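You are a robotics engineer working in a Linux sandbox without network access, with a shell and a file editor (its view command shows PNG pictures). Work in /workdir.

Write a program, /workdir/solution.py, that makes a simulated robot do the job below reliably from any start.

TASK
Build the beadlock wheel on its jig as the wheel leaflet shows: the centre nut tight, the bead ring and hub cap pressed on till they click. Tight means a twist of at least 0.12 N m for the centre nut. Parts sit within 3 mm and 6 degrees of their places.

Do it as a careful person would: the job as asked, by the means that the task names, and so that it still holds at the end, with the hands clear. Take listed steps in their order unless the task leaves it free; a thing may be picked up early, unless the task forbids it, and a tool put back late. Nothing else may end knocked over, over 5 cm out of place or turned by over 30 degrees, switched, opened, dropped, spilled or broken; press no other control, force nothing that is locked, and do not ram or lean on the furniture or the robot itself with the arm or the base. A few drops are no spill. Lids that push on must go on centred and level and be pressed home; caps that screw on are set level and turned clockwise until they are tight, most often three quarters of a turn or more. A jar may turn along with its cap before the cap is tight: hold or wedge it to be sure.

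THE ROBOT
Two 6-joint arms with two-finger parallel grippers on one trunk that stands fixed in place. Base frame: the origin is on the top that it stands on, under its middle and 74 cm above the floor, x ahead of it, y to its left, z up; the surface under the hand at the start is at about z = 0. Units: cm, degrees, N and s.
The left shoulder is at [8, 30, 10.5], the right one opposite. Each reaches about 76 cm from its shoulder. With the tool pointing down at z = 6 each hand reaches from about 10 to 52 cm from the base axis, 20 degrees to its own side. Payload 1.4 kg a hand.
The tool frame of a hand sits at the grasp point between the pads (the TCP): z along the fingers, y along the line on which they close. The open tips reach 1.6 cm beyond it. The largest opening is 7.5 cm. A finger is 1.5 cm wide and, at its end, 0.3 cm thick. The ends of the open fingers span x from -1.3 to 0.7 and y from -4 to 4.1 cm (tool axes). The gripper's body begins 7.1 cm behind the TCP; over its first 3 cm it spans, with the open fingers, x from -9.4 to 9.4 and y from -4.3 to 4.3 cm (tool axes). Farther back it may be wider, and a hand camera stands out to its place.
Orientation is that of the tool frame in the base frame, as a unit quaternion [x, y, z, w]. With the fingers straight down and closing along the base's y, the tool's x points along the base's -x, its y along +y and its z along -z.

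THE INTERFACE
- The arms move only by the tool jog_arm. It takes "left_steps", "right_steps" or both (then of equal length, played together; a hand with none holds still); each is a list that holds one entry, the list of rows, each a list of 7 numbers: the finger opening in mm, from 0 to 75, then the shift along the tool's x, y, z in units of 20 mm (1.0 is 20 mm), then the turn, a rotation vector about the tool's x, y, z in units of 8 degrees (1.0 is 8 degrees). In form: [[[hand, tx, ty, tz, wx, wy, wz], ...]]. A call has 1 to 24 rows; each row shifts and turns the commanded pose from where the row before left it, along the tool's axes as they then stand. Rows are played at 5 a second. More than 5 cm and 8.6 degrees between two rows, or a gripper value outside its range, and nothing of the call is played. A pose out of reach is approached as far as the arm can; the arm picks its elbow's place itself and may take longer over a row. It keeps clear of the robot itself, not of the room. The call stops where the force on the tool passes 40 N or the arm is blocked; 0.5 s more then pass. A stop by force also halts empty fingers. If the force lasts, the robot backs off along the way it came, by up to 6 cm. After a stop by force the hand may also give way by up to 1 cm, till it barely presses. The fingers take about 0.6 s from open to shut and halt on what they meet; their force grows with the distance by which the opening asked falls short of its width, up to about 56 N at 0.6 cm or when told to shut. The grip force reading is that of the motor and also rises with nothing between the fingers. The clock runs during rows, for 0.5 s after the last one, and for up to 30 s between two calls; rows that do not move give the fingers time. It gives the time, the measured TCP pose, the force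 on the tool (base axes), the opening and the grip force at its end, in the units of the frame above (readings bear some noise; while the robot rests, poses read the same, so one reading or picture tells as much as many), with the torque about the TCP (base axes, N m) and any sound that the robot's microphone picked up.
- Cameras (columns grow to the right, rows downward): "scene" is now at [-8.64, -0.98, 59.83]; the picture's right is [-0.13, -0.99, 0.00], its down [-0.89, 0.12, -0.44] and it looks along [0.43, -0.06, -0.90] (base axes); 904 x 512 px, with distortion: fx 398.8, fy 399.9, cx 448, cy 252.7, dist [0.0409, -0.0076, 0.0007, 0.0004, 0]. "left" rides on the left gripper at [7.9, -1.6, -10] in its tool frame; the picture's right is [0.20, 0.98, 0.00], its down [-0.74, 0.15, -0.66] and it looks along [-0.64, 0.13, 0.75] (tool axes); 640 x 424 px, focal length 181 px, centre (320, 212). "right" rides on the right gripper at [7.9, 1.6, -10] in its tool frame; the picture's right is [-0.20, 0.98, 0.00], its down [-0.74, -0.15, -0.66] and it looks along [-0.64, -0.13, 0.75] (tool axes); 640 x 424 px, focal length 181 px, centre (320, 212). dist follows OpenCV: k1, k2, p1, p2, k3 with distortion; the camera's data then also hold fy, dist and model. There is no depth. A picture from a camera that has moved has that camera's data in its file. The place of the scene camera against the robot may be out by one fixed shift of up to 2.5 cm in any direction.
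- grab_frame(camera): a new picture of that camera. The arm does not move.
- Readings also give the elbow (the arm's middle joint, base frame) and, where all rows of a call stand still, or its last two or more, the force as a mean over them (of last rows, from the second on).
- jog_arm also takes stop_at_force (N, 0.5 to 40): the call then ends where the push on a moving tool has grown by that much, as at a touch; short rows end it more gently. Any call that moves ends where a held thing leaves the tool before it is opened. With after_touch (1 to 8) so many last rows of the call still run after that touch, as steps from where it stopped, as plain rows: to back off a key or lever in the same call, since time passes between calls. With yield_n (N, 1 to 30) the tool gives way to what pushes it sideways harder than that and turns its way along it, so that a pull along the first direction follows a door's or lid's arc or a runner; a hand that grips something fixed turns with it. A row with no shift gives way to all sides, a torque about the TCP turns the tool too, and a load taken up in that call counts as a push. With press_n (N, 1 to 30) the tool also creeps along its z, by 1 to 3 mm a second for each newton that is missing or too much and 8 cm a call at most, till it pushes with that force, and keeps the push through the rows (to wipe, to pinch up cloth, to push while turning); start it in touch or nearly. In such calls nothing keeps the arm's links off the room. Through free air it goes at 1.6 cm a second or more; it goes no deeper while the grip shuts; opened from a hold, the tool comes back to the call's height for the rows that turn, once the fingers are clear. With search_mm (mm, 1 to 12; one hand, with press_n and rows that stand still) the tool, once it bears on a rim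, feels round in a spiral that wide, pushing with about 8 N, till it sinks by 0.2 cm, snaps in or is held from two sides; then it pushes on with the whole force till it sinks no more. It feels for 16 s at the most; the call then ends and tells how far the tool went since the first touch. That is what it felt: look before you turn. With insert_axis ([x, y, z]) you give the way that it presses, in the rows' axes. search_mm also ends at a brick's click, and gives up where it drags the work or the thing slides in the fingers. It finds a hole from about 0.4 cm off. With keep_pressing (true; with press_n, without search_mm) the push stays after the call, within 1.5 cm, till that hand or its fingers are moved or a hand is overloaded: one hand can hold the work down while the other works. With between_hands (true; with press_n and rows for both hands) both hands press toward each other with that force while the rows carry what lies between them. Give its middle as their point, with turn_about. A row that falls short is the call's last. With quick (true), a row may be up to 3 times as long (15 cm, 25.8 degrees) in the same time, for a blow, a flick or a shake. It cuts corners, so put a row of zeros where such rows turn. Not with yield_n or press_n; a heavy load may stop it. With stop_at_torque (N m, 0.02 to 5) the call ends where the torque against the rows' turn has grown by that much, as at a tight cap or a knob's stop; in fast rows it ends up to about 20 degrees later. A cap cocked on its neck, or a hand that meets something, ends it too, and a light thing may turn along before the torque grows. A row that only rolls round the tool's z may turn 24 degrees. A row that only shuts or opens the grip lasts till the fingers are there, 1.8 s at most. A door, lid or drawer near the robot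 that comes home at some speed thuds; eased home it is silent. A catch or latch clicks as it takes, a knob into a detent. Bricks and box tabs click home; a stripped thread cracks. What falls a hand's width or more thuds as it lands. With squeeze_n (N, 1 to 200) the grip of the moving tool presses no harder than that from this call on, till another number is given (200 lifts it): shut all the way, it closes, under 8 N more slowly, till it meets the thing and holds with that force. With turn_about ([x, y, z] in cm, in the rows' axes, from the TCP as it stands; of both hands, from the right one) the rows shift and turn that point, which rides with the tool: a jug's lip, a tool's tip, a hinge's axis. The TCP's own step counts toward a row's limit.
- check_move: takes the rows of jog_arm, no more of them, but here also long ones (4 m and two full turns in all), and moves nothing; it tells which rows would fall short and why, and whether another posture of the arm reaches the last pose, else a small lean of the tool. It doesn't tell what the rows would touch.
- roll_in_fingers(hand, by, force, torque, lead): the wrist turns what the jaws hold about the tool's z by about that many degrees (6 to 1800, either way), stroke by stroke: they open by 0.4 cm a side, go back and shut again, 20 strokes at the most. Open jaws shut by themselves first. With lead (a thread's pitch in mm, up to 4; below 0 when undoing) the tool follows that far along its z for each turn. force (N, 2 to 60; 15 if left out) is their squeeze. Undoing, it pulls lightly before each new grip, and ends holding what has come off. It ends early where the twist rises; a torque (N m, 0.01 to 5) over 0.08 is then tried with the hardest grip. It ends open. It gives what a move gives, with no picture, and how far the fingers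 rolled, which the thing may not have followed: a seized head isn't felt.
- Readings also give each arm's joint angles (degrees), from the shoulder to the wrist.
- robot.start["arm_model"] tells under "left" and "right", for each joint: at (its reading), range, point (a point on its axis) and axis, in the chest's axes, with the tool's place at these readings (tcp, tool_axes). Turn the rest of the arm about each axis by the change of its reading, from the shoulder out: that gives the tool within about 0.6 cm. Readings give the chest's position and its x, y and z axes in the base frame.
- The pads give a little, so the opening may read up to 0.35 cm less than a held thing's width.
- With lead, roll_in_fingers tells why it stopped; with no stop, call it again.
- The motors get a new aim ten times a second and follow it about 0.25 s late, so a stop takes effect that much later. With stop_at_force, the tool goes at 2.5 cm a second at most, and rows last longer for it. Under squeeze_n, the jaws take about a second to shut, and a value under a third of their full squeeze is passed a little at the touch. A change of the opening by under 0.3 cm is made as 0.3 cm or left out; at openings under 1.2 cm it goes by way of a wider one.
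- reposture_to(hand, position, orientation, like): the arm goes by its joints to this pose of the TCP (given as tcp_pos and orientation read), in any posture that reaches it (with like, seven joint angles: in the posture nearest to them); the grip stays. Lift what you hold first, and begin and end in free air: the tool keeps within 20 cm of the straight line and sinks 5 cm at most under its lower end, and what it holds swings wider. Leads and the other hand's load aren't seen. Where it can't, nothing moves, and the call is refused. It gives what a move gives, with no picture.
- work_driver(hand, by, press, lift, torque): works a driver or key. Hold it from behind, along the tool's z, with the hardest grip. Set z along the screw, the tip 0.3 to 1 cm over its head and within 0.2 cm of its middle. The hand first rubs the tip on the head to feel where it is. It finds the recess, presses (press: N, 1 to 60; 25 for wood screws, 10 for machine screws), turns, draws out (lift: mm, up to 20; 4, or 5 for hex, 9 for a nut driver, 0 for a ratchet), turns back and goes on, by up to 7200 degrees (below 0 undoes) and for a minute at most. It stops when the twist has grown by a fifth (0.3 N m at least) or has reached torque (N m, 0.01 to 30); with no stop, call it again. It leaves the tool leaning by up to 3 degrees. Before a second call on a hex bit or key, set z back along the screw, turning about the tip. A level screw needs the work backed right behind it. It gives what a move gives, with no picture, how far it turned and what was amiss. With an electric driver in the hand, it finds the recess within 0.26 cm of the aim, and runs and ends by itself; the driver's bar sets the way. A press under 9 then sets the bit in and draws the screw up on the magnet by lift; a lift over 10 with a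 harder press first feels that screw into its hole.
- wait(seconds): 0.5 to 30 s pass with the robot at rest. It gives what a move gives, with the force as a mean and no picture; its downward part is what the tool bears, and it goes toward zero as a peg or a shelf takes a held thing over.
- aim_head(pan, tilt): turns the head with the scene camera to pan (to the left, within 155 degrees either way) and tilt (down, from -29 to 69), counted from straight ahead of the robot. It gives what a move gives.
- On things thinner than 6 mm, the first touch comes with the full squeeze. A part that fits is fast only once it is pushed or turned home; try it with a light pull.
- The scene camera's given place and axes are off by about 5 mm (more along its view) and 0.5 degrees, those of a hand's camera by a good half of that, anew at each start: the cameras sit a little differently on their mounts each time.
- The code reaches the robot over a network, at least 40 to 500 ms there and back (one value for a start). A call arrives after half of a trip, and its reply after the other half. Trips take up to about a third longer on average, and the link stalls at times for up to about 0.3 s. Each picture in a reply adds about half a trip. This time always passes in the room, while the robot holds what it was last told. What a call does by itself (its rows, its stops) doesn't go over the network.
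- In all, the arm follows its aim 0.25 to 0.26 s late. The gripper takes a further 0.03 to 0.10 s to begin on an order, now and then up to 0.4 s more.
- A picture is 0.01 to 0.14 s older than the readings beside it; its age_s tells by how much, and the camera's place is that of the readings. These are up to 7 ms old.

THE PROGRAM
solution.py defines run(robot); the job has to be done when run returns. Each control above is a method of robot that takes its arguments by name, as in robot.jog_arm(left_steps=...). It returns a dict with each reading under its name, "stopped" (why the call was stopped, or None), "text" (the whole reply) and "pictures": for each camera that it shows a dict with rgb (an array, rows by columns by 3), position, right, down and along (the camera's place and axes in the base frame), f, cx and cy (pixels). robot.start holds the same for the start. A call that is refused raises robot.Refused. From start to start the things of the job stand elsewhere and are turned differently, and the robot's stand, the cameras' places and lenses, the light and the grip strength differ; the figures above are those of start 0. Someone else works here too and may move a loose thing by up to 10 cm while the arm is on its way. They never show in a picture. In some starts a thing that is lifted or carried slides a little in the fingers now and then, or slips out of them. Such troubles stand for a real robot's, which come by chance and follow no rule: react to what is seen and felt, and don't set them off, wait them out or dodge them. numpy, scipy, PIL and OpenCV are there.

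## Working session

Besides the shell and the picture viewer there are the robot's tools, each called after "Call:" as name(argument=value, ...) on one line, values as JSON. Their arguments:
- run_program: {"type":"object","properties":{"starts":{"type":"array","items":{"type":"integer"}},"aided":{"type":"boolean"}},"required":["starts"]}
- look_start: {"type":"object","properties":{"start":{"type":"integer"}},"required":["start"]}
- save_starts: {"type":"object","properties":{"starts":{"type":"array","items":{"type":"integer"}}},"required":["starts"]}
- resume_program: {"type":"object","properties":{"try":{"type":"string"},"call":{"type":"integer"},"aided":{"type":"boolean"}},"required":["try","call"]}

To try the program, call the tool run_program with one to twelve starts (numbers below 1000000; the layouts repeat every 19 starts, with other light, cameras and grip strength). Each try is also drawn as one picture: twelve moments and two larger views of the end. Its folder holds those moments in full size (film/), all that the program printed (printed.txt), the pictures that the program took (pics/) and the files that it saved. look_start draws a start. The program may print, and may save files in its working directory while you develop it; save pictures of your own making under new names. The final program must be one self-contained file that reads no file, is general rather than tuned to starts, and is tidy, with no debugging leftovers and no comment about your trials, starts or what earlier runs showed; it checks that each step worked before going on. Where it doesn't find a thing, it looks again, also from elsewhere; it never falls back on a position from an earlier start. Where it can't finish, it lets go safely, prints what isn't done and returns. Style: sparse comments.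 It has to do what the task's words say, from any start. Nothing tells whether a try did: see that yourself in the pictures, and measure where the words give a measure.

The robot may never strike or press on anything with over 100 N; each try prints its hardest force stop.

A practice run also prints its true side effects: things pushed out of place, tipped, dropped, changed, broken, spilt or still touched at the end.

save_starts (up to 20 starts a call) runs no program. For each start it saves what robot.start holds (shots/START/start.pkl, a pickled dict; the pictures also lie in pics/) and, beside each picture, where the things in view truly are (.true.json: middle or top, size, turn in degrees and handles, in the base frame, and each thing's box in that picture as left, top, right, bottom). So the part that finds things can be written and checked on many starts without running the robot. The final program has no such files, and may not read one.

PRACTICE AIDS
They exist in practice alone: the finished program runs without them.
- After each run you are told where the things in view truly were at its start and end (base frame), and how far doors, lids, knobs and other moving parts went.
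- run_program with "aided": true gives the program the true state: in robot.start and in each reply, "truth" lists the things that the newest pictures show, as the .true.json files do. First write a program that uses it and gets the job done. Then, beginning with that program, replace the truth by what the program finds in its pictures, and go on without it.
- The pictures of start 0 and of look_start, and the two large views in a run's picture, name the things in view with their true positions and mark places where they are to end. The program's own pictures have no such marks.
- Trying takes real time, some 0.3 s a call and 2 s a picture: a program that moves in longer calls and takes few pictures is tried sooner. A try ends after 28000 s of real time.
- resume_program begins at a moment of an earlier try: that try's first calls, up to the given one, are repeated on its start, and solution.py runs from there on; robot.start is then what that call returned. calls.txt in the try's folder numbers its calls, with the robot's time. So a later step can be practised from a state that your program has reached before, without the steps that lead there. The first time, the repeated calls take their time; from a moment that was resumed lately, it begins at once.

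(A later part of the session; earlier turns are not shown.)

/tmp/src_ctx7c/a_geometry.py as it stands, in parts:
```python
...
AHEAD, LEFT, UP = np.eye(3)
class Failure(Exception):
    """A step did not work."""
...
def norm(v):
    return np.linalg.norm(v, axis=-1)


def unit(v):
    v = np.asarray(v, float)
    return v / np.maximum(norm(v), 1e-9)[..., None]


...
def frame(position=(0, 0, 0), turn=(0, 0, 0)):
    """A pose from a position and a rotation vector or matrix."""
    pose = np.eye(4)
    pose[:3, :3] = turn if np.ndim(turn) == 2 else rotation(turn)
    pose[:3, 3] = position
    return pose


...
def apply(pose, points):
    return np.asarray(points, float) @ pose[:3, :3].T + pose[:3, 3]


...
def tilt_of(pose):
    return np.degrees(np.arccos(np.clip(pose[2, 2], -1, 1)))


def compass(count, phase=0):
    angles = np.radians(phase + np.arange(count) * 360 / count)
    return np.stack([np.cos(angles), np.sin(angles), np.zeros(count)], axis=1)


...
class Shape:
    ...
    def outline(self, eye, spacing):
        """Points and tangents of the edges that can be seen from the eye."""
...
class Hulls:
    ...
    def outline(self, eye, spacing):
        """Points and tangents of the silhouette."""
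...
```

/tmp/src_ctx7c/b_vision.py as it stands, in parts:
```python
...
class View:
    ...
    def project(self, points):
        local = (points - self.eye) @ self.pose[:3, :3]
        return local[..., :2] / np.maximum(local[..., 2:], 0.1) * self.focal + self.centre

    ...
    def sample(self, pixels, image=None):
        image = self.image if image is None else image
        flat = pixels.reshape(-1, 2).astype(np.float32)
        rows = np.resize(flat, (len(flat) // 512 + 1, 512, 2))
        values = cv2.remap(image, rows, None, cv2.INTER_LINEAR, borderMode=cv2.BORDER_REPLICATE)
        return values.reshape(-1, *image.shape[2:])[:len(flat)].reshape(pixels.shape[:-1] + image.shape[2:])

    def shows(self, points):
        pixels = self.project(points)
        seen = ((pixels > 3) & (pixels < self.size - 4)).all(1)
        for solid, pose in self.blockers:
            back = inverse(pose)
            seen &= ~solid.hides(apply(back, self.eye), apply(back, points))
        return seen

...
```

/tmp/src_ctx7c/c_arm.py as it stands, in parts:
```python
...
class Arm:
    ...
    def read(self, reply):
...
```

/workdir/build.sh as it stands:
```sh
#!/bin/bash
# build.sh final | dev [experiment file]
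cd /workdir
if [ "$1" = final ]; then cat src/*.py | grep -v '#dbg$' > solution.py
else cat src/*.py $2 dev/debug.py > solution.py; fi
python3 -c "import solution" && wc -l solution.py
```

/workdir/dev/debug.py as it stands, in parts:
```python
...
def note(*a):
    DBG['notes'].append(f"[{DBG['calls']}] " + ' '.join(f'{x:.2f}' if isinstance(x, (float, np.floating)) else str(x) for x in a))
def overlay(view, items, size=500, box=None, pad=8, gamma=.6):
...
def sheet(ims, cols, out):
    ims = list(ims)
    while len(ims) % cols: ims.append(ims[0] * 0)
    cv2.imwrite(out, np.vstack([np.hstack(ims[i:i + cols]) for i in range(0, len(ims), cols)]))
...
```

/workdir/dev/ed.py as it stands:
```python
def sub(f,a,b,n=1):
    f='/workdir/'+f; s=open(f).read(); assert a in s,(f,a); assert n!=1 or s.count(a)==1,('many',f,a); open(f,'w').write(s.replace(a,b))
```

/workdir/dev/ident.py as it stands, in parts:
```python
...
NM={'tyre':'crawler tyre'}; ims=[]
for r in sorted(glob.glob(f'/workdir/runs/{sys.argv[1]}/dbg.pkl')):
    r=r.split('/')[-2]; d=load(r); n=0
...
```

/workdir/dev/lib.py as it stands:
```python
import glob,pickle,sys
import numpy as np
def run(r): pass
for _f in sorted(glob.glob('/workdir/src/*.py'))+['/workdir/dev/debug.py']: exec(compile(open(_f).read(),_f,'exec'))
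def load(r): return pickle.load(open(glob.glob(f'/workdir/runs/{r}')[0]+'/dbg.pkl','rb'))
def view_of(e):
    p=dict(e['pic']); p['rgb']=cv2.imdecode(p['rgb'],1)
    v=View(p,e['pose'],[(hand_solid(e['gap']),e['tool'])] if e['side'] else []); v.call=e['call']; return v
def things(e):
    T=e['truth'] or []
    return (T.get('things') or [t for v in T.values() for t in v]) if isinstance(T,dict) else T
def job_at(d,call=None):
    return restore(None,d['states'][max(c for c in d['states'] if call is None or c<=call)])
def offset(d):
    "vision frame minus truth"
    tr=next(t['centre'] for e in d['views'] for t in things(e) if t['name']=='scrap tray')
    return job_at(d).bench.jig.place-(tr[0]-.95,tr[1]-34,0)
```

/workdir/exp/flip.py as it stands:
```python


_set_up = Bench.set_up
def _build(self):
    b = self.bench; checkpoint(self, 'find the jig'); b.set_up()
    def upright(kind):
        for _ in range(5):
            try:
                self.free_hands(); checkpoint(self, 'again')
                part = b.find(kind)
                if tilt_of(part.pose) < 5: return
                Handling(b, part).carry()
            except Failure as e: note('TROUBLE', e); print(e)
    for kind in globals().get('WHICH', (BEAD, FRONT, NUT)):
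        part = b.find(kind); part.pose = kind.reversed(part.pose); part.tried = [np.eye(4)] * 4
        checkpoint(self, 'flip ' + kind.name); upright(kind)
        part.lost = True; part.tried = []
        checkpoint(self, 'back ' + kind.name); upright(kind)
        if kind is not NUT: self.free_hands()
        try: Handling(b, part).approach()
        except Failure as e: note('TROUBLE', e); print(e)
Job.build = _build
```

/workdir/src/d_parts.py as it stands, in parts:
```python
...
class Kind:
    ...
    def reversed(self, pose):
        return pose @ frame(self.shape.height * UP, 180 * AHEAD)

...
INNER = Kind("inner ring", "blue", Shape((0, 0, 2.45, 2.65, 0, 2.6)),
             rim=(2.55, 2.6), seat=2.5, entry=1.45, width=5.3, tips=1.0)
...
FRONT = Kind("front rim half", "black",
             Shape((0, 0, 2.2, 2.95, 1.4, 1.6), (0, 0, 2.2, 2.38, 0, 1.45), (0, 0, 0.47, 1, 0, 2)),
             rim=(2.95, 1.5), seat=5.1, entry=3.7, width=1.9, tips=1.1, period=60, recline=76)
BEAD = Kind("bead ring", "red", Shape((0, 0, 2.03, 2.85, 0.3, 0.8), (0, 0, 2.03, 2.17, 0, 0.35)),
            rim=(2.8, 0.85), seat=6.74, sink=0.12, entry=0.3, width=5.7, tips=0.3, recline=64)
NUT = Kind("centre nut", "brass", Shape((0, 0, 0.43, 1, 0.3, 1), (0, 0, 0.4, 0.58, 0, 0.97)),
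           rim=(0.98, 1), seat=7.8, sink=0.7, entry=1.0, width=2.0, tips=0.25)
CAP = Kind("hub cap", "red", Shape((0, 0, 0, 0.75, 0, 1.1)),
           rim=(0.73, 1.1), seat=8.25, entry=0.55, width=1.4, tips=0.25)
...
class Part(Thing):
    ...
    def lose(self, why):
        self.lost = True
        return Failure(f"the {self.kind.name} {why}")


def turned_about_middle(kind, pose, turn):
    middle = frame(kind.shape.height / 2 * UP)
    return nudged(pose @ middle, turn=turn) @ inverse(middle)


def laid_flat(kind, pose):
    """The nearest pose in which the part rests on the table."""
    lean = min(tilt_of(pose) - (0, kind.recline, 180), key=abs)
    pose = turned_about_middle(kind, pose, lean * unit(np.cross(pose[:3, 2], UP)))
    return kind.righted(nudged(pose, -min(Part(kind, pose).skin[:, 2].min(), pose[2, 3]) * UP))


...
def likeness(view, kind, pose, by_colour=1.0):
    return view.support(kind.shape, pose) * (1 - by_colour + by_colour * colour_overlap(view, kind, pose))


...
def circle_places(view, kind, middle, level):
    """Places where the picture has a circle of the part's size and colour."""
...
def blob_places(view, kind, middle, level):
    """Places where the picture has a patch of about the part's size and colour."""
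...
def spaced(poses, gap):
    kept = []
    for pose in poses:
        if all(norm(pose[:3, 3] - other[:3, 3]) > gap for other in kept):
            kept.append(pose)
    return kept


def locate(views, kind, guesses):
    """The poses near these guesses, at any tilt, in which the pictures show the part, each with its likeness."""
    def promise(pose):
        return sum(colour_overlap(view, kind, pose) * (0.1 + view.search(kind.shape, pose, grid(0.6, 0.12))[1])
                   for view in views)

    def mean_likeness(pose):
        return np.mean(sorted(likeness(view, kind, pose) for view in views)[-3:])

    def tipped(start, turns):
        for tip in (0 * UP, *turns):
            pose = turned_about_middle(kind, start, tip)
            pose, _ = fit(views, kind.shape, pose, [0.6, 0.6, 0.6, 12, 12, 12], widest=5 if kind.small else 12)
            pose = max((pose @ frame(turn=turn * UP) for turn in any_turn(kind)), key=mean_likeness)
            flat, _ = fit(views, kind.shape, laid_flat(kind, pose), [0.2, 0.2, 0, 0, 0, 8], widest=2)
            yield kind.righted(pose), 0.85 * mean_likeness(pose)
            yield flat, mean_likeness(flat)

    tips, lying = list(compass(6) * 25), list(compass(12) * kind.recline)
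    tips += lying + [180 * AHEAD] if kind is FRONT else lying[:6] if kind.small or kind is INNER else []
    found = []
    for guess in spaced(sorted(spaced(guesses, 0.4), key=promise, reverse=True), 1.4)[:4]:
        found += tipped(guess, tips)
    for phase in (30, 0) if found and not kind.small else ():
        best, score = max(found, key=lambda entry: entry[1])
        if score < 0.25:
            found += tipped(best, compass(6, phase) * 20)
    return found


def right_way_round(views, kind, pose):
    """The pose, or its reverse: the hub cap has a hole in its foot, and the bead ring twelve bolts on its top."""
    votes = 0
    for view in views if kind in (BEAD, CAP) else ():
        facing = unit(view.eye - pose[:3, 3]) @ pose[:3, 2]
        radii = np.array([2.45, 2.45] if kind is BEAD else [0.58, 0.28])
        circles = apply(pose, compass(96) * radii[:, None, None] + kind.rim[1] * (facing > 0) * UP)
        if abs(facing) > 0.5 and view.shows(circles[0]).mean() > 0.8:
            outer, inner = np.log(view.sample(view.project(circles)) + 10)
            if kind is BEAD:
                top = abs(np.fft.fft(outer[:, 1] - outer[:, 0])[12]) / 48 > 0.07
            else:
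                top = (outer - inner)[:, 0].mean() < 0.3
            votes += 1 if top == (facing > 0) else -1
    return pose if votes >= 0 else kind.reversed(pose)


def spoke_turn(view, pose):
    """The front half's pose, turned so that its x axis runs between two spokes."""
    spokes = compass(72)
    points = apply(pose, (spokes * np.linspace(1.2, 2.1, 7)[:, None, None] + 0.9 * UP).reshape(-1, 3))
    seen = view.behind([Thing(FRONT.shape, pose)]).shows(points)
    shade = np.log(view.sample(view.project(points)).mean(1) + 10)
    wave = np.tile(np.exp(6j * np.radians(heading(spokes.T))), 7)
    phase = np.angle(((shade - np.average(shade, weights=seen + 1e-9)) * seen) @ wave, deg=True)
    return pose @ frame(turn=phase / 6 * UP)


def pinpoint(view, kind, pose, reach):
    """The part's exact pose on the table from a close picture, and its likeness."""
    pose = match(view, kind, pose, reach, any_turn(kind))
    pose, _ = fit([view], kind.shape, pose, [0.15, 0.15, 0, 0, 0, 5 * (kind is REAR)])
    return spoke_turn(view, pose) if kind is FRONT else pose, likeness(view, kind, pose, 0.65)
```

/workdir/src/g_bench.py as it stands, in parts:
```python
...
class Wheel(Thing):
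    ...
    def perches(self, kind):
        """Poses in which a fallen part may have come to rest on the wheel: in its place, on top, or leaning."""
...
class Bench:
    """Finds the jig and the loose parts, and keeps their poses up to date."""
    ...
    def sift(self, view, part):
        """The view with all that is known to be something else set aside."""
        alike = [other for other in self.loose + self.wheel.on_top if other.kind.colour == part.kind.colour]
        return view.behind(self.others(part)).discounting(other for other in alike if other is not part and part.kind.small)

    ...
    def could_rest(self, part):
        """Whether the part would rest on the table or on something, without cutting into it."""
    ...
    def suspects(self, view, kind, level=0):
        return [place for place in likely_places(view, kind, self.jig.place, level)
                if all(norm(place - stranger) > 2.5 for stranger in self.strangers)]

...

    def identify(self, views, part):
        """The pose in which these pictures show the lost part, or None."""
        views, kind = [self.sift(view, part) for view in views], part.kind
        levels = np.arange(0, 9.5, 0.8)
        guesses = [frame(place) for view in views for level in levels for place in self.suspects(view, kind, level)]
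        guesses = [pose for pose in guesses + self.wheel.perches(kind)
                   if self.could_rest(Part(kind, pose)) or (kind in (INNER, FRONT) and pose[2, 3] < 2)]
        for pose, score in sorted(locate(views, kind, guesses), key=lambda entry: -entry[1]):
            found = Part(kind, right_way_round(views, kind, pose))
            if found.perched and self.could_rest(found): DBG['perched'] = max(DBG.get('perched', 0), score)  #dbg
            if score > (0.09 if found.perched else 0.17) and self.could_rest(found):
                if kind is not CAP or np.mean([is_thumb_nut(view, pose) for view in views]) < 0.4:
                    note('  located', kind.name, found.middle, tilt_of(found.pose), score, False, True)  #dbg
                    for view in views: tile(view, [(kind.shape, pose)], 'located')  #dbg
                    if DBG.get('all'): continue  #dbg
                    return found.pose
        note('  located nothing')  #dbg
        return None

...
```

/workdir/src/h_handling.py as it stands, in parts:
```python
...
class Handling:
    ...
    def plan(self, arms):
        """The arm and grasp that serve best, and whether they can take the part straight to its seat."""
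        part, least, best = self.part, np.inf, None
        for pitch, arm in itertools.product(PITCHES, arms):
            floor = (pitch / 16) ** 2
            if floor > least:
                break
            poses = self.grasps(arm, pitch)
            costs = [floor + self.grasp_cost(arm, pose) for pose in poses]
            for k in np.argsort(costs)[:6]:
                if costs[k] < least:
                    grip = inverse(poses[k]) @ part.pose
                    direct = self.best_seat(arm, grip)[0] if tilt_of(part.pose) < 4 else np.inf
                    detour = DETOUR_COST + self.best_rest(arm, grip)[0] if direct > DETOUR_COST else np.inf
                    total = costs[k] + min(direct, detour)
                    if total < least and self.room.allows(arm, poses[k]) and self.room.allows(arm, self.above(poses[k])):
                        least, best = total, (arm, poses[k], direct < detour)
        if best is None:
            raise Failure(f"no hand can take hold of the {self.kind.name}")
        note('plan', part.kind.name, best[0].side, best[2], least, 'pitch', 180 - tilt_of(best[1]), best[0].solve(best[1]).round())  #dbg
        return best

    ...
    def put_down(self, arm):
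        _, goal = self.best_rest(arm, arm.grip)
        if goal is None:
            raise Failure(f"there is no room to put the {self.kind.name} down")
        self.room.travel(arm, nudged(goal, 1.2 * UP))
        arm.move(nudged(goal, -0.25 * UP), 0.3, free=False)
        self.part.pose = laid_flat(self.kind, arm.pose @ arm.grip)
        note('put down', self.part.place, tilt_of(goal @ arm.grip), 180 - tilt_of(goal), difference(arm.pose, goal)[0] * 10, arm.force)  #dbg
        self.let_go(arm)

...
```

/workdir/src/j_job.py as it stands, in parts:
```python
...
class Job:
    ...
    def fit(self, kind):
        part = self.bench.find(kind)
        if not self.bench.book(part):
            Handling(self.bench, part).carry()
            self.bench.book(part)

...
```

```bash
cd /workdir/dev && cat > t2.py <<'E'
from ed import sub
f='src/d_parts.py'
s=open('/workdir/'+f).read()
a=s.index('def right_way_round('); b=s.index('def spoke_turn(')
s=s[:a]+s[b:]+'''

def shows_top(view, kind, pose):
    """Whether the end that faces the camera, the top in this pose, truly is the top."""
    def shades(radius):
        return np.log(view.sample(view.project(apply(pose, compass(96) * radius + kind.rim[1] * UP))) + 10)

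    if kind is BEAD:
        twelve_bolts = abs(np.fft.fft(shades(2.45) @ (-1, 1, 0))[12]) / 48
        return twelve_bolts > 0.07
    if kind is CAP:
        hole = (shades(0.58) - shades(0.28))[:, 0].mean()
        return hole < 0.3
    return pinpoint(view, kind, pose, 0.3)[1] > pinpoint(view, kind, kind.reversed(pose), 0.3)[1] + 0.035


def right_way_round(views, kind, pose):
    """The pose or its reverse, for the parts whose two ends have much the same outline."""
    votes = 0
    for view, (vote, end) in itertools.product(views, ((1, pose), (-1, kind.reversed(pose)))):
        in_sight = view.shows(apply(end, compass(24) * kind.rim[0] + kind.rim[1] * UP)).mean() > 0.7
        if kind in (BEAD, NUT, CAP) and in_sight and unit(view.eye - end[:3, 3]) @ end[:3, 2] > 0.5:
            votes += vote if shows_top(view, kind, end) else -vote
    return pose if votes >= 0 else kind.reversed(pose)
'''
open('/workdir/'+f,'w').write(s)
f='src/g_bench.py'
sub(f,'found = Part(kind, right_way_round(views, kind, pose))','found = Part(kind, pose)')
sub(f,'tilt_of(found.pose), score','tilt_of(right_way_round(views, kind, pose)), score')
sub(f,'return found.pose','return right_way_round(views, kind, pose)')
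f='src/h_handling.py'
sub(f,'raise Failure(f"no hand can take hold of the {self.kind.name}")','raise part.lose("seems to lie where no hand can take it")')
sub(f,'''        self.part.pose = laid_flat(self.kind, arm.pose @ arm.grip)
''','''        self.part.pose = laid_flat(self.kind, arm.pose @ arm.grip)
        self.part.lost = self.part.toppled and not self.kind.small
''')
E
python3 t2.py; time (python3 ident.py '043_start5[02]' 'front' 3 > /tmp/o1 & python3 ident.py '043_start51' '.' 3 >/tmp/o2; python3 ident.py '042_start44' '.' 2 >>/tmp/o2; wait); cat /tmp/o1 /tmp/o2 | sed -E 's/ +/ /g' | cut -c1-130
```

```text
start50 106 truth [17.5 3.1 2.8] 77 no nothing perched 0 49
start50 117 truth [17.5 3.1 2.8] 77 no nothing perched 0 50
start52 108 truth [20.2 14.6 2.8] 76 OK front rim half [40.16 19.94 3.82] 3.50 0.25 False True perched 0 98
start52 158 truth [17. 14.4 1. ] 0 OK front rim half [40.42 20.16 3.6 ] 3.52 0.25 False True perched 0 51
start52 169 truth [17. 14.4 1. ] 0 OK front rim half [40.27 20.03 3.71] 3.10 0.26 False True perched 0 75
start51 77 truth [ 30.7 -18.4 0.5] 0 OK bead ring [ 30.86 -18.49 0.4 ] 0.00 0.49 False True perched 0 24
start51 119 truth [10.6 -9.5 1. ] 0 OK front rim half [10.46 -9.34 1. ] 0.00 0.45 False True perched 0 58
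start51 184 truth [ 21.2 -15.3 0.5] 180 OK centre nut [ 21.36 -15.36 0.5 ] 180.00 0.32 False True perched 0 12
start44 74 truth [24.2 6.5 3.8] 11 OK rear rim half [24.06 6.61 3.65] 15.18 0.29 False True perched 0 40
start44 516 truth [ 35.1 -11.1 0.5] 180 OK bead ring [ 35.36 -10.75 0.4 ] 180.00 0.51 False True perched 0 20
real	5m25.602s
user	7m57.191s
sys	0m1.536s
```

```bash
cd /workdir/dev && cat > t.py <<'E'
from lib import *
ims=[]
for r,c,tr in (('043_start50',106,(17.5,3.1,2.8)),('043_start52',108,(20.2,14.6,2.8))):
    d=load(r); b=job_at(d,c-1).bench; part=next(t for t in b.room.things if getattr(t,'lost',0)); b.room.things.remove(part)
    V=[b.sift(view_of(e),part) for e in [e for e in d['views'] if e['call']<=c][-4:]]
    for v in V: print([(l,(p+UP-tr).round(1).tolist()) for l in (0,.8,1.6) for p in blob_places(v,FRONT,b.jig.place,l) if norm(p-tr)<4],[(p+UP-tr).round(1).tolist() for l in (1.6,) for p in circle_places(v,FRONT,b.jig.place,l) if norm(p-tr)<4])
    R=[]
    for tip in compass(12)*76:
        p,_=fit(V,FRONT.shape,turned_about_middle(FRONT,frame(tr-UP),tip),[.6,.6,.6,12,12,12],widest=12); R.append((np.mean(sorted(likeness(v,FRONT,p) for v in V)[-3:]),p))
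    s,p=max(R,key=lambda x:x[0]); print(s,Part(FRONT,p).middle,tilt_of(p),b.could_rest(Part(FRONT,p)),[round(x[0],2) for x in R])
    ims+=[overlay(v,[(FRONT.shape,p)],260,pad=20) for v in V]
sheet(ims,4,'/workdir/v/a.png')
E
python3 t.py | sed 's/np.float[0-9]*//g'
```

```text
[(0, [-0.1, -0.7, -1.8]), (0.8, [-0.1, -0.3, -1.0]), (1.6, [-0.1, 0.1, -0.2])] []
[] [[-1.2, -1.4, -0.2]]
[(0, [-0.4, -2.5, -1.8]), (0.8, [-0.2, -1.1, -1.0]), (1.6, [-0.0, 0.2, -0.2])] []
[(0, [0.5, -0.4, -1.8]), (0.8, [0.1, 0.3, -1.0]), (1.6, [-0.4, 1.0, -0.2])] []
0.39383387294793265 [17.55  3.11  2.89] 76.87907771948115 True [(0.01), (0.02), (0.04), (0.39), (0.33), (0.16), (0.06), (0.05), (0.05), (0.09), (0.11), (0.06)]
[(0, [-0.1, -0.7, -1.8]), (0.8, [-0.2, -0.4, -1.0]), (1.6, [-0.3, -0.0, -0.2])] []
[] [[-0.8, -1.7, -0.2]]
[(0, [1.1, 0.1, -1.8]), (0.8, [0.5, 0.0, -1.0]), (1.6, [-0.1, -0.1, -0.2])] []
[(0, [-0.4, -0.0, -1.8]), (0.8, [-0.4, -0.1, -1.0]), (1.6, [-0.3, -0.3, -0.2])] []
0.46503913824997295 [20.09 14.61  2.86] 76.75609796290755 True [(0.01), (-0.03), (-0.01), (0.09), (0.47), (0.31), (0.06), (0.06), (0.06), (0.11), (0.13), (0.1)]
```

View /workdir/v/a.png

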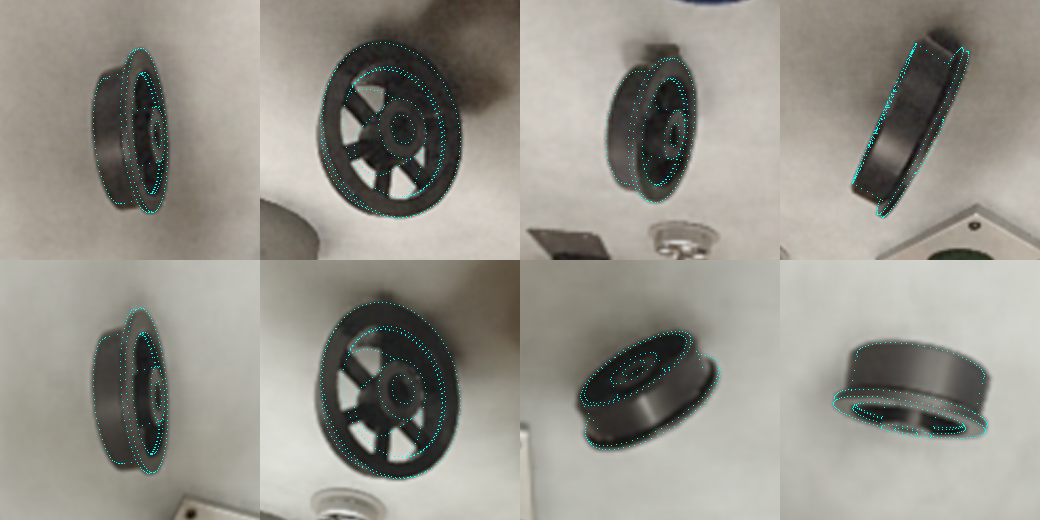

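```bash
cd /workdir/dev && cat > t2.py <<'E'
from ed import sub
f='src/d_parts.py'
sub(f,'''    tips, lying = list(compass(6) * 25), list(compass(12) * kind.recline)
    tips += lying + [180 * AHEAD] if kind is FRONT else lying[:6] if kind.small or kind is INNER else []
''','''    tips = [*compass(6) * 25] + [*compass(12)[:6] * 90] * int(kind.small) + [180 * AHEAD] * (kind is FRONT)
''')
f='src/g_bench.py'
s=open('/workdir/'+f).read()
a=s.index('        levels = np.arange(0, 9.5'); b=s.index('        for pose, score in sorted(locate(')
open('/workdir/'+f,'w').write(s[:a]+s[b:])
sub(f,'locate(views, kind, guesses)','locate(views, kind, self.guesses(views, kind))')
sub(f,'''    def identify(self''','''    def guesses(self, views, kind):
        """Poses worth trying: upright at any height, on its side on the table, or on the wheel."""
        levels = np.arange(0, 9.5, 0.8)
        poses = [frame(place) for view in views for level in levels for place in self.suspects(view, kind, level)]
        if kind in (INNER, FRONT):
            for pose in spaced([pose for pose in poses if 1 < pose[2, 3] < 2], 0.8):
                poses += [laid_flat(kind, turned_about_middle(kind, pose, tip)) for tip in compass(12) * kind.recline]
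        return [pose for pose in poses + self.wheel.perches(kind) if self.could_rest(Part(kind, pose))]

    def identify(self''')
E
python3 t2.py; time (python3 ident.py '043_start5[02]' 'front' 1 > /tmp/o1 & python3 ident.py '03[579]*' 'front|inner' 1 >/tmp/o2;  wait); cat /tmp/o1 /tmp/o2 | sed -E 's/ +/ /g' | cut -c1-130
```

```text
start50 106 truth [17.5 3.1 2.8] 77 OK front rim half [17.57 3.07 2.76] 76.00 0.37 False True perched 0 38
start52 108 truth [20.2 14.6 2.8] 76 OK front rim half [20.08 14.59 2.76] 76.00 0.40 False True perched 0 40
start29 270 truth [17. 13.8 1. ] 0 OK front rim half [16.79 13.67 1. ] 0.00 0.26 False True perched 0 34
start34 192 truth [ 40.6 -10.5 1.3] 0 OK inner ring [ 40.34 -10.69 1.3 ] 0.00 0.54 False True perched 0 35
start38 258 truth [28.3 3.4 3.8] 0 OK inner ring [28.29 3.32 3.85] 1.16 0.26 False True perched 0 35
start40 244 truth [27.7 5.1 4.9] 31 OK inner ring [27.77 5.06 4.99] 31.47 0.29 False True perched 0 33
start41 226 truth [28.7 5.6 5. ] 31 OK inner ring [28.74 5.52 4.92] 32.28 0.34 False True perched 0 32
start47 292 truth [21.5 2.6 1.3] 0 OK inner ring [21.55 2.7 1.3 ] 0.00 0.48 False True perched 0 36
start49 173 truth [25.3 7.6 1.3] 0 OK inner ring [25.24 7.57 1.3 ] 0.00 0.63 False True perched 0 35
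start53 225 truth [31.8 1.3 3.7] 56 OK inner ring [31.88 1.31 3.64] 56.56 0.36 False True perched 0 35
real	4m38.919s
user	5m53.807s
sys	0m1.858s
```

```bash
cd /workdir
python3 - <<'E'
s=open('/workdir/exp/flip.py').read()
s=s.replace("(BEAD, FRONT, NUT)","(BEAD, FRONT, NUT, CAP)").replace("            except Failure as e: note('TROUBLE', e); print(e)\n    for","            except Missing as e: note('TROUBLE', e); raise\n            except Failure as e: note('TROUBLE', e); print(e)\n    for").replace("part.lost = True; part.tried","part.lost = bool(kind.small); part.tried")
open('/workdir/exp/flip.py','w').write(s)
E
./build.sh dev exp/flip.py; cp -r src /tmp/src_ctx8a
```

```text
2093 solution.py
```

Call:
run_program(starts=[50,51,52], aided=true)

```text
start 50: the program ran to its end; ended at 1222 s after 501 calls; force stops 0; side effects: none; picture: runs/044_start50/film.png
truly, at the start (base frame, cm): rear rim half middle [17.2, -18.3, 3.3], turned 27.0 degrees; brass weight middle [18.9, -25.8, 1.1], turned -71.0 degrees; brass weight middle [27.4, -26.7, 1.1], turned 169.0 degrees; brass weight middle [42.0, -3.9, 1.1], turned -126.0 degrees; brass weight middle [47.8, -17.7, 1.1], turned -126.0 degrees; inner ring middle [18.9, 13.0, 1.3], turned 108.0 degrees; crawler tyre middle [39.4, 12.8, 2.0], turned 46.0 degrees; front rim half middle [16.1, 0.2, 1.0], turned 161.0 degrees; bead ring middle [29.9, -20.6, 0.5], turned -155.0 degrees; centre nut middle [26.6, 8.1, 0.5], turned 136.0 degrees; hub cap middle [33.8, -34.0, 0.6], turned -155.0 degrees; thumb nut middle [42.2, 31.9, 0.6], turned -90.0 degrees; thumb nut middle [42.2, 26.9, 0.6], turned -90.0 degrees; scrap tray middle [30.2, 27.9, 1.1], turned -90.0 degrees; gearbox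 cover middle [41.7, 42.4, 1.7], turned -90.0 degrees; gearbox leaflet middle [63.1, 43.4, 13.3], turned -90.0 degrees
truly, at the end (base frame, cm): rear rim half middle [17.2, -18.3, 3.3], turned 27.0 degrees; brass weight middle [18.9, -25.8, 1.1], turned -71.0 degrees; brass weight middle [27.4, -26.7, 1.1], turned 169.0 degrees; brass weight middle [42.0, -3.9, 1.1], turned -126.0 degrees; brass weight middle [47.8, -17.7, 1.1], turned -126.0 degrees; inner ring middle [18.9, 13.0, 1.3], turned 108.0 degrees; crawler tyre middle [39.4, 12.8, 2.0], turned 46.0 degrees; front rim half middle [8.8, -6.7, 1.0], turned -125.0 degrees; bead ring middle [33.2, -25.2, 0.5], turned -13.0 degrees; centre nut middle [13.3, 4.5, 0.5], turned -87.0 degrees; hub cap middle [27.2, 7.9, 0.7], turned 50.0 degrees; scrap tray middle [30.2, 27.9, 1.1], turned -90.0 degrees; thumb nut middle [42.2, 31.9, 0.6], turned -90.0 degrees; thumb nut middle [42.2, 26.9, 0.6], turned -90.0 degrees; gearbox cover middle [41.7, 42.4, 1.7], turned -90.0 degrees; output gear middle [37.2, 60.4, 0.9], turned -90.0 degrees
the centre nut does not seem to be in its place
the hub cap does not seem to be in its place
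the hub cap does not seem to be in its place
the hub cap is in the fingers' way
the hub cap is in the fingers' way
Not done: fit the rear rim half, fit the brass weight, fit the inner ring, fit the tyre, fit the front rim half, fit the bead ring, press the bead ring home, fit the centre nut, tighten the centre nut, fit the hub cap, press the hub cap home.
calls 501 pics 112 cpu 306

start 51: the program ran to its end; ended at 1169 s after 488 calls; force stops 0; side effects: none; picture: runs/044_start51/film.png
truly, at the start (base frame, cm): rear rim half middle [14.9, 5.5, 3.3], turned -49.0 degrees; brass weight middle [41.7, 4.6, 1.1], turned -75.0 degrees; brass weight middle [7.5, 14.8, 1.1], turned 23.0 degrees; brass weight middle [10.1, -16.8, 1.1], turned -116.0 degrees; brass weight middle [32.5, -3.4, 1.1], turned -134.0 degrees; inner ring middle [23.0, 15.4, 1.3], turned 107.0 degrees; crawler tyre middle [35.1, 14.6, 2.0], turned 166.0 degrees; front rim half middle [13.4, -4.7, 1.0], turned -153.0 degrees; bead ring middle [33.6, -14.6, 0.5], turned 30.0 degrees; centre nut middle [25.2, 8.3, 0.5], turned 95.0 degrees; hub cap middle [18.0, -21.8, 0.6], turned -46.0 degrees; thumb nut middle [37.2, 31.9, 0.6], turned -90.0 degrees; thumb nut middle [37.2, 36.9, 0.6], turned -90.0 degrees; scrap tray middle [25.2, 32.9, 1.1], turned -90.0 degrees; gearbox cover middle [36.7, 47.4, 1.7], turned -90.0 degrees; gearbox leaflet middle [58.1, 48.4, 13.3], turned -90.0 degrees
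truly, at the end (base frame, cm): rear rim half middle [14.9, 5.5, 3.3], turned -49.0 degrees; brass weight middle [41.7, 4.6, 1.1], turned -75.0 degrees; brass weight middle [7.5, 14.8, 1.1], turned 23.0 degrees; brass weight middle [10.1, -16.8, 1.1], turned -116.0 degrees; brass weight middle [32.5, -3.4, 1.1], turned -134.0 degrees; inner ring middle [23.0, 15.4, 1.3], turned 107.0 degrees; crawler tyre middle [35.1, 14.6, 2.0], turned 166.0 degrees; front rim half middle [8.3, -11.9, 1.0], turned -149.0 degrees; bead ring middle [31.3, -14.2, 0.5], turned -16.0 degrees; centre nut middle [18.1, -13.2, 0.5], turned 12.0 degrees; hub cap middle [24.2, -18.0, 0.6], turned 5.0 degrees; scrap tray middle [25.2, 32.9, 1.1], turned -90.0 degrees; thumb nut middle [37.2, 31.9, 0.6], turned -90.0 degrees; thumb nut middle [37.2, 36.9, 0.6], turned -90.0 degrees; gearbox cover middle [36.7, 47.4, 1.7], turned -90.0 degrees; gearbox leaflet middle [58.1, 48.4, 13.3], turned -90.0 degrees
the front rim half is not between the fingers
the front rim half is not between the fingers
the hub cap does not seem to be in its place
Not done: fit the rear rim half, fit the brass weight, fit the inner ring, fit the tyre, fit the front rim half, fit the bead ring, press the bead ring home, fit the centre nut, tighten the centre nut, fit the hub cap, press the hub cap home.
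calls 488 pics 97 cpu 354

start 52: the program ran to its end; ended at 1042 s after 370 calls; force stops 0; side effects: none; picture: runs/044_start52/film.png
truly, at the start (base frame, cm): rear rim half middle [11.3, 2.1, 3.3], turned -174.0 degrees; brass weight middle [34.8, -17.6, 1.1], turned -71.0 degrees; brass weight middle [31.2, -14.5, 1.1], turned -101.0 degrees; brass weight middle [41.4, -22.9, 1.1], turned -59.0 degrees; brass weight middle [38.9, -15.1, 1.1], turned -173.0 degrees; inner ring middle [24.1, -8.8, 1.3], turned 134.0 degrees; crawler tyre middle [40.3, 19.4, 2.0], turned -80.0 degrees; front rim half middle [37.6, 6.8, 1.0], turned 69.0 degrees; bead ring middle [39.8, -6.3, 0.5], turned 57.0 degrees; centre nut middle [32.6, -6.4, 0.5], turned -13.0 degrees; hub cap middle [34.9, -22.5, 0.6], turned 61.0 degrees; thumb nut middle [42.2, 36.9, 0.6], turned -90.0 degrees; thumb nut middle [42.2, 41.9, 0.6], turned -90.0 degrees; scrap tray middle [30.2, 37.9, 1.1], turned -90.0 degrees; gearbox cover middle [41.7, 52.4, 1.7], turned -90.0 degrees; gearbox leaflet middle [63.1, 53.4, 13.3], turned -90.0 degrees
truly, at the end (base frame, cm): rear rim half middle [11.3, 2.1, 3.3], turned -174.0 degrees; brass weight middle [33.4, -16.9, 0.6], turned -116.0 degrees; brass weight middle [31.0, -14.5, 1.1], turned -101.0 degrees; brass weight middle [41.4, -22.9, 1.1], turned -59.0 degrees; brass weight middle [38.9, -14.8, 1.1], turned -167.0 degrees; inner ring middle [24.1, -8.8, 1.3], turned 134.0 degrees; crawler tyre middle [40.3, 19.4, 2.0], turned -80.0 degrees; front rim half middle [21.4, 27.8, 1.0], turned -38.0 degrees; bead ring middle [39.8, -6.3, 0.5], turned 57.0 degrees; centre nut middle [17.2, 14.1, 0.5], turned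 -175.0 degrees; hub cap middle [12.7, -8.3, 0.6], turned 125.0 degrees; scrap tray middle [30.2, 37.9, 1.1], turned -90.0 degrees; thumb nut middle [42.2, 36.9, 0.6], turned -90.0 degrees; thumb nut middle [42.2, 41.9, 0.6], turned -90.0 degrees; gearbox cover middle [41.7, 52.4, 1.7], turned -90.0 degrees
the bead ring is in the fingers' way
the front rim half is not where it was
the centre nut does not seem to be in its place
the hub cap does not seem to be in its place
Not done: fit the rear rim half, fit the brass weight, fit the inner ring, fit the tyre, fit the front rim half, fit the bead ring, press the bead ring home, fit the centre nut, tighten the centre nut, fit the hub cap, press the hub cap home.
calls 370 pics 76 cpu 217
```

```bash
cd /workdir; ls; ls runs | tail -20; wc -l src/*.py
```

```text
build.sh
dev
exp
pics
resume.sh
runs
shots
solution.py
src
start0
v
039_start53
040_start53
041_start100
041_start101
041_start102
041_start103
041_start104
041_start105
042_start42
042_start43
042_start44
042_start45
042_start46
042_start48
043_start50
043_start51
043_start52
044_start50
044_start51
044_start52
  201 src/a_geometry.py
  149 src/b_vision.py
  257 src/c_arm.py
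  321 src/d_parts.py
  146 src/e_room.py
  110 src/f_calibration.py
  314 src/g_bench.py
  281 src/h_handling.py
  126 src/i_fastening.py
   94 src/j_job.py
 1999 total
```

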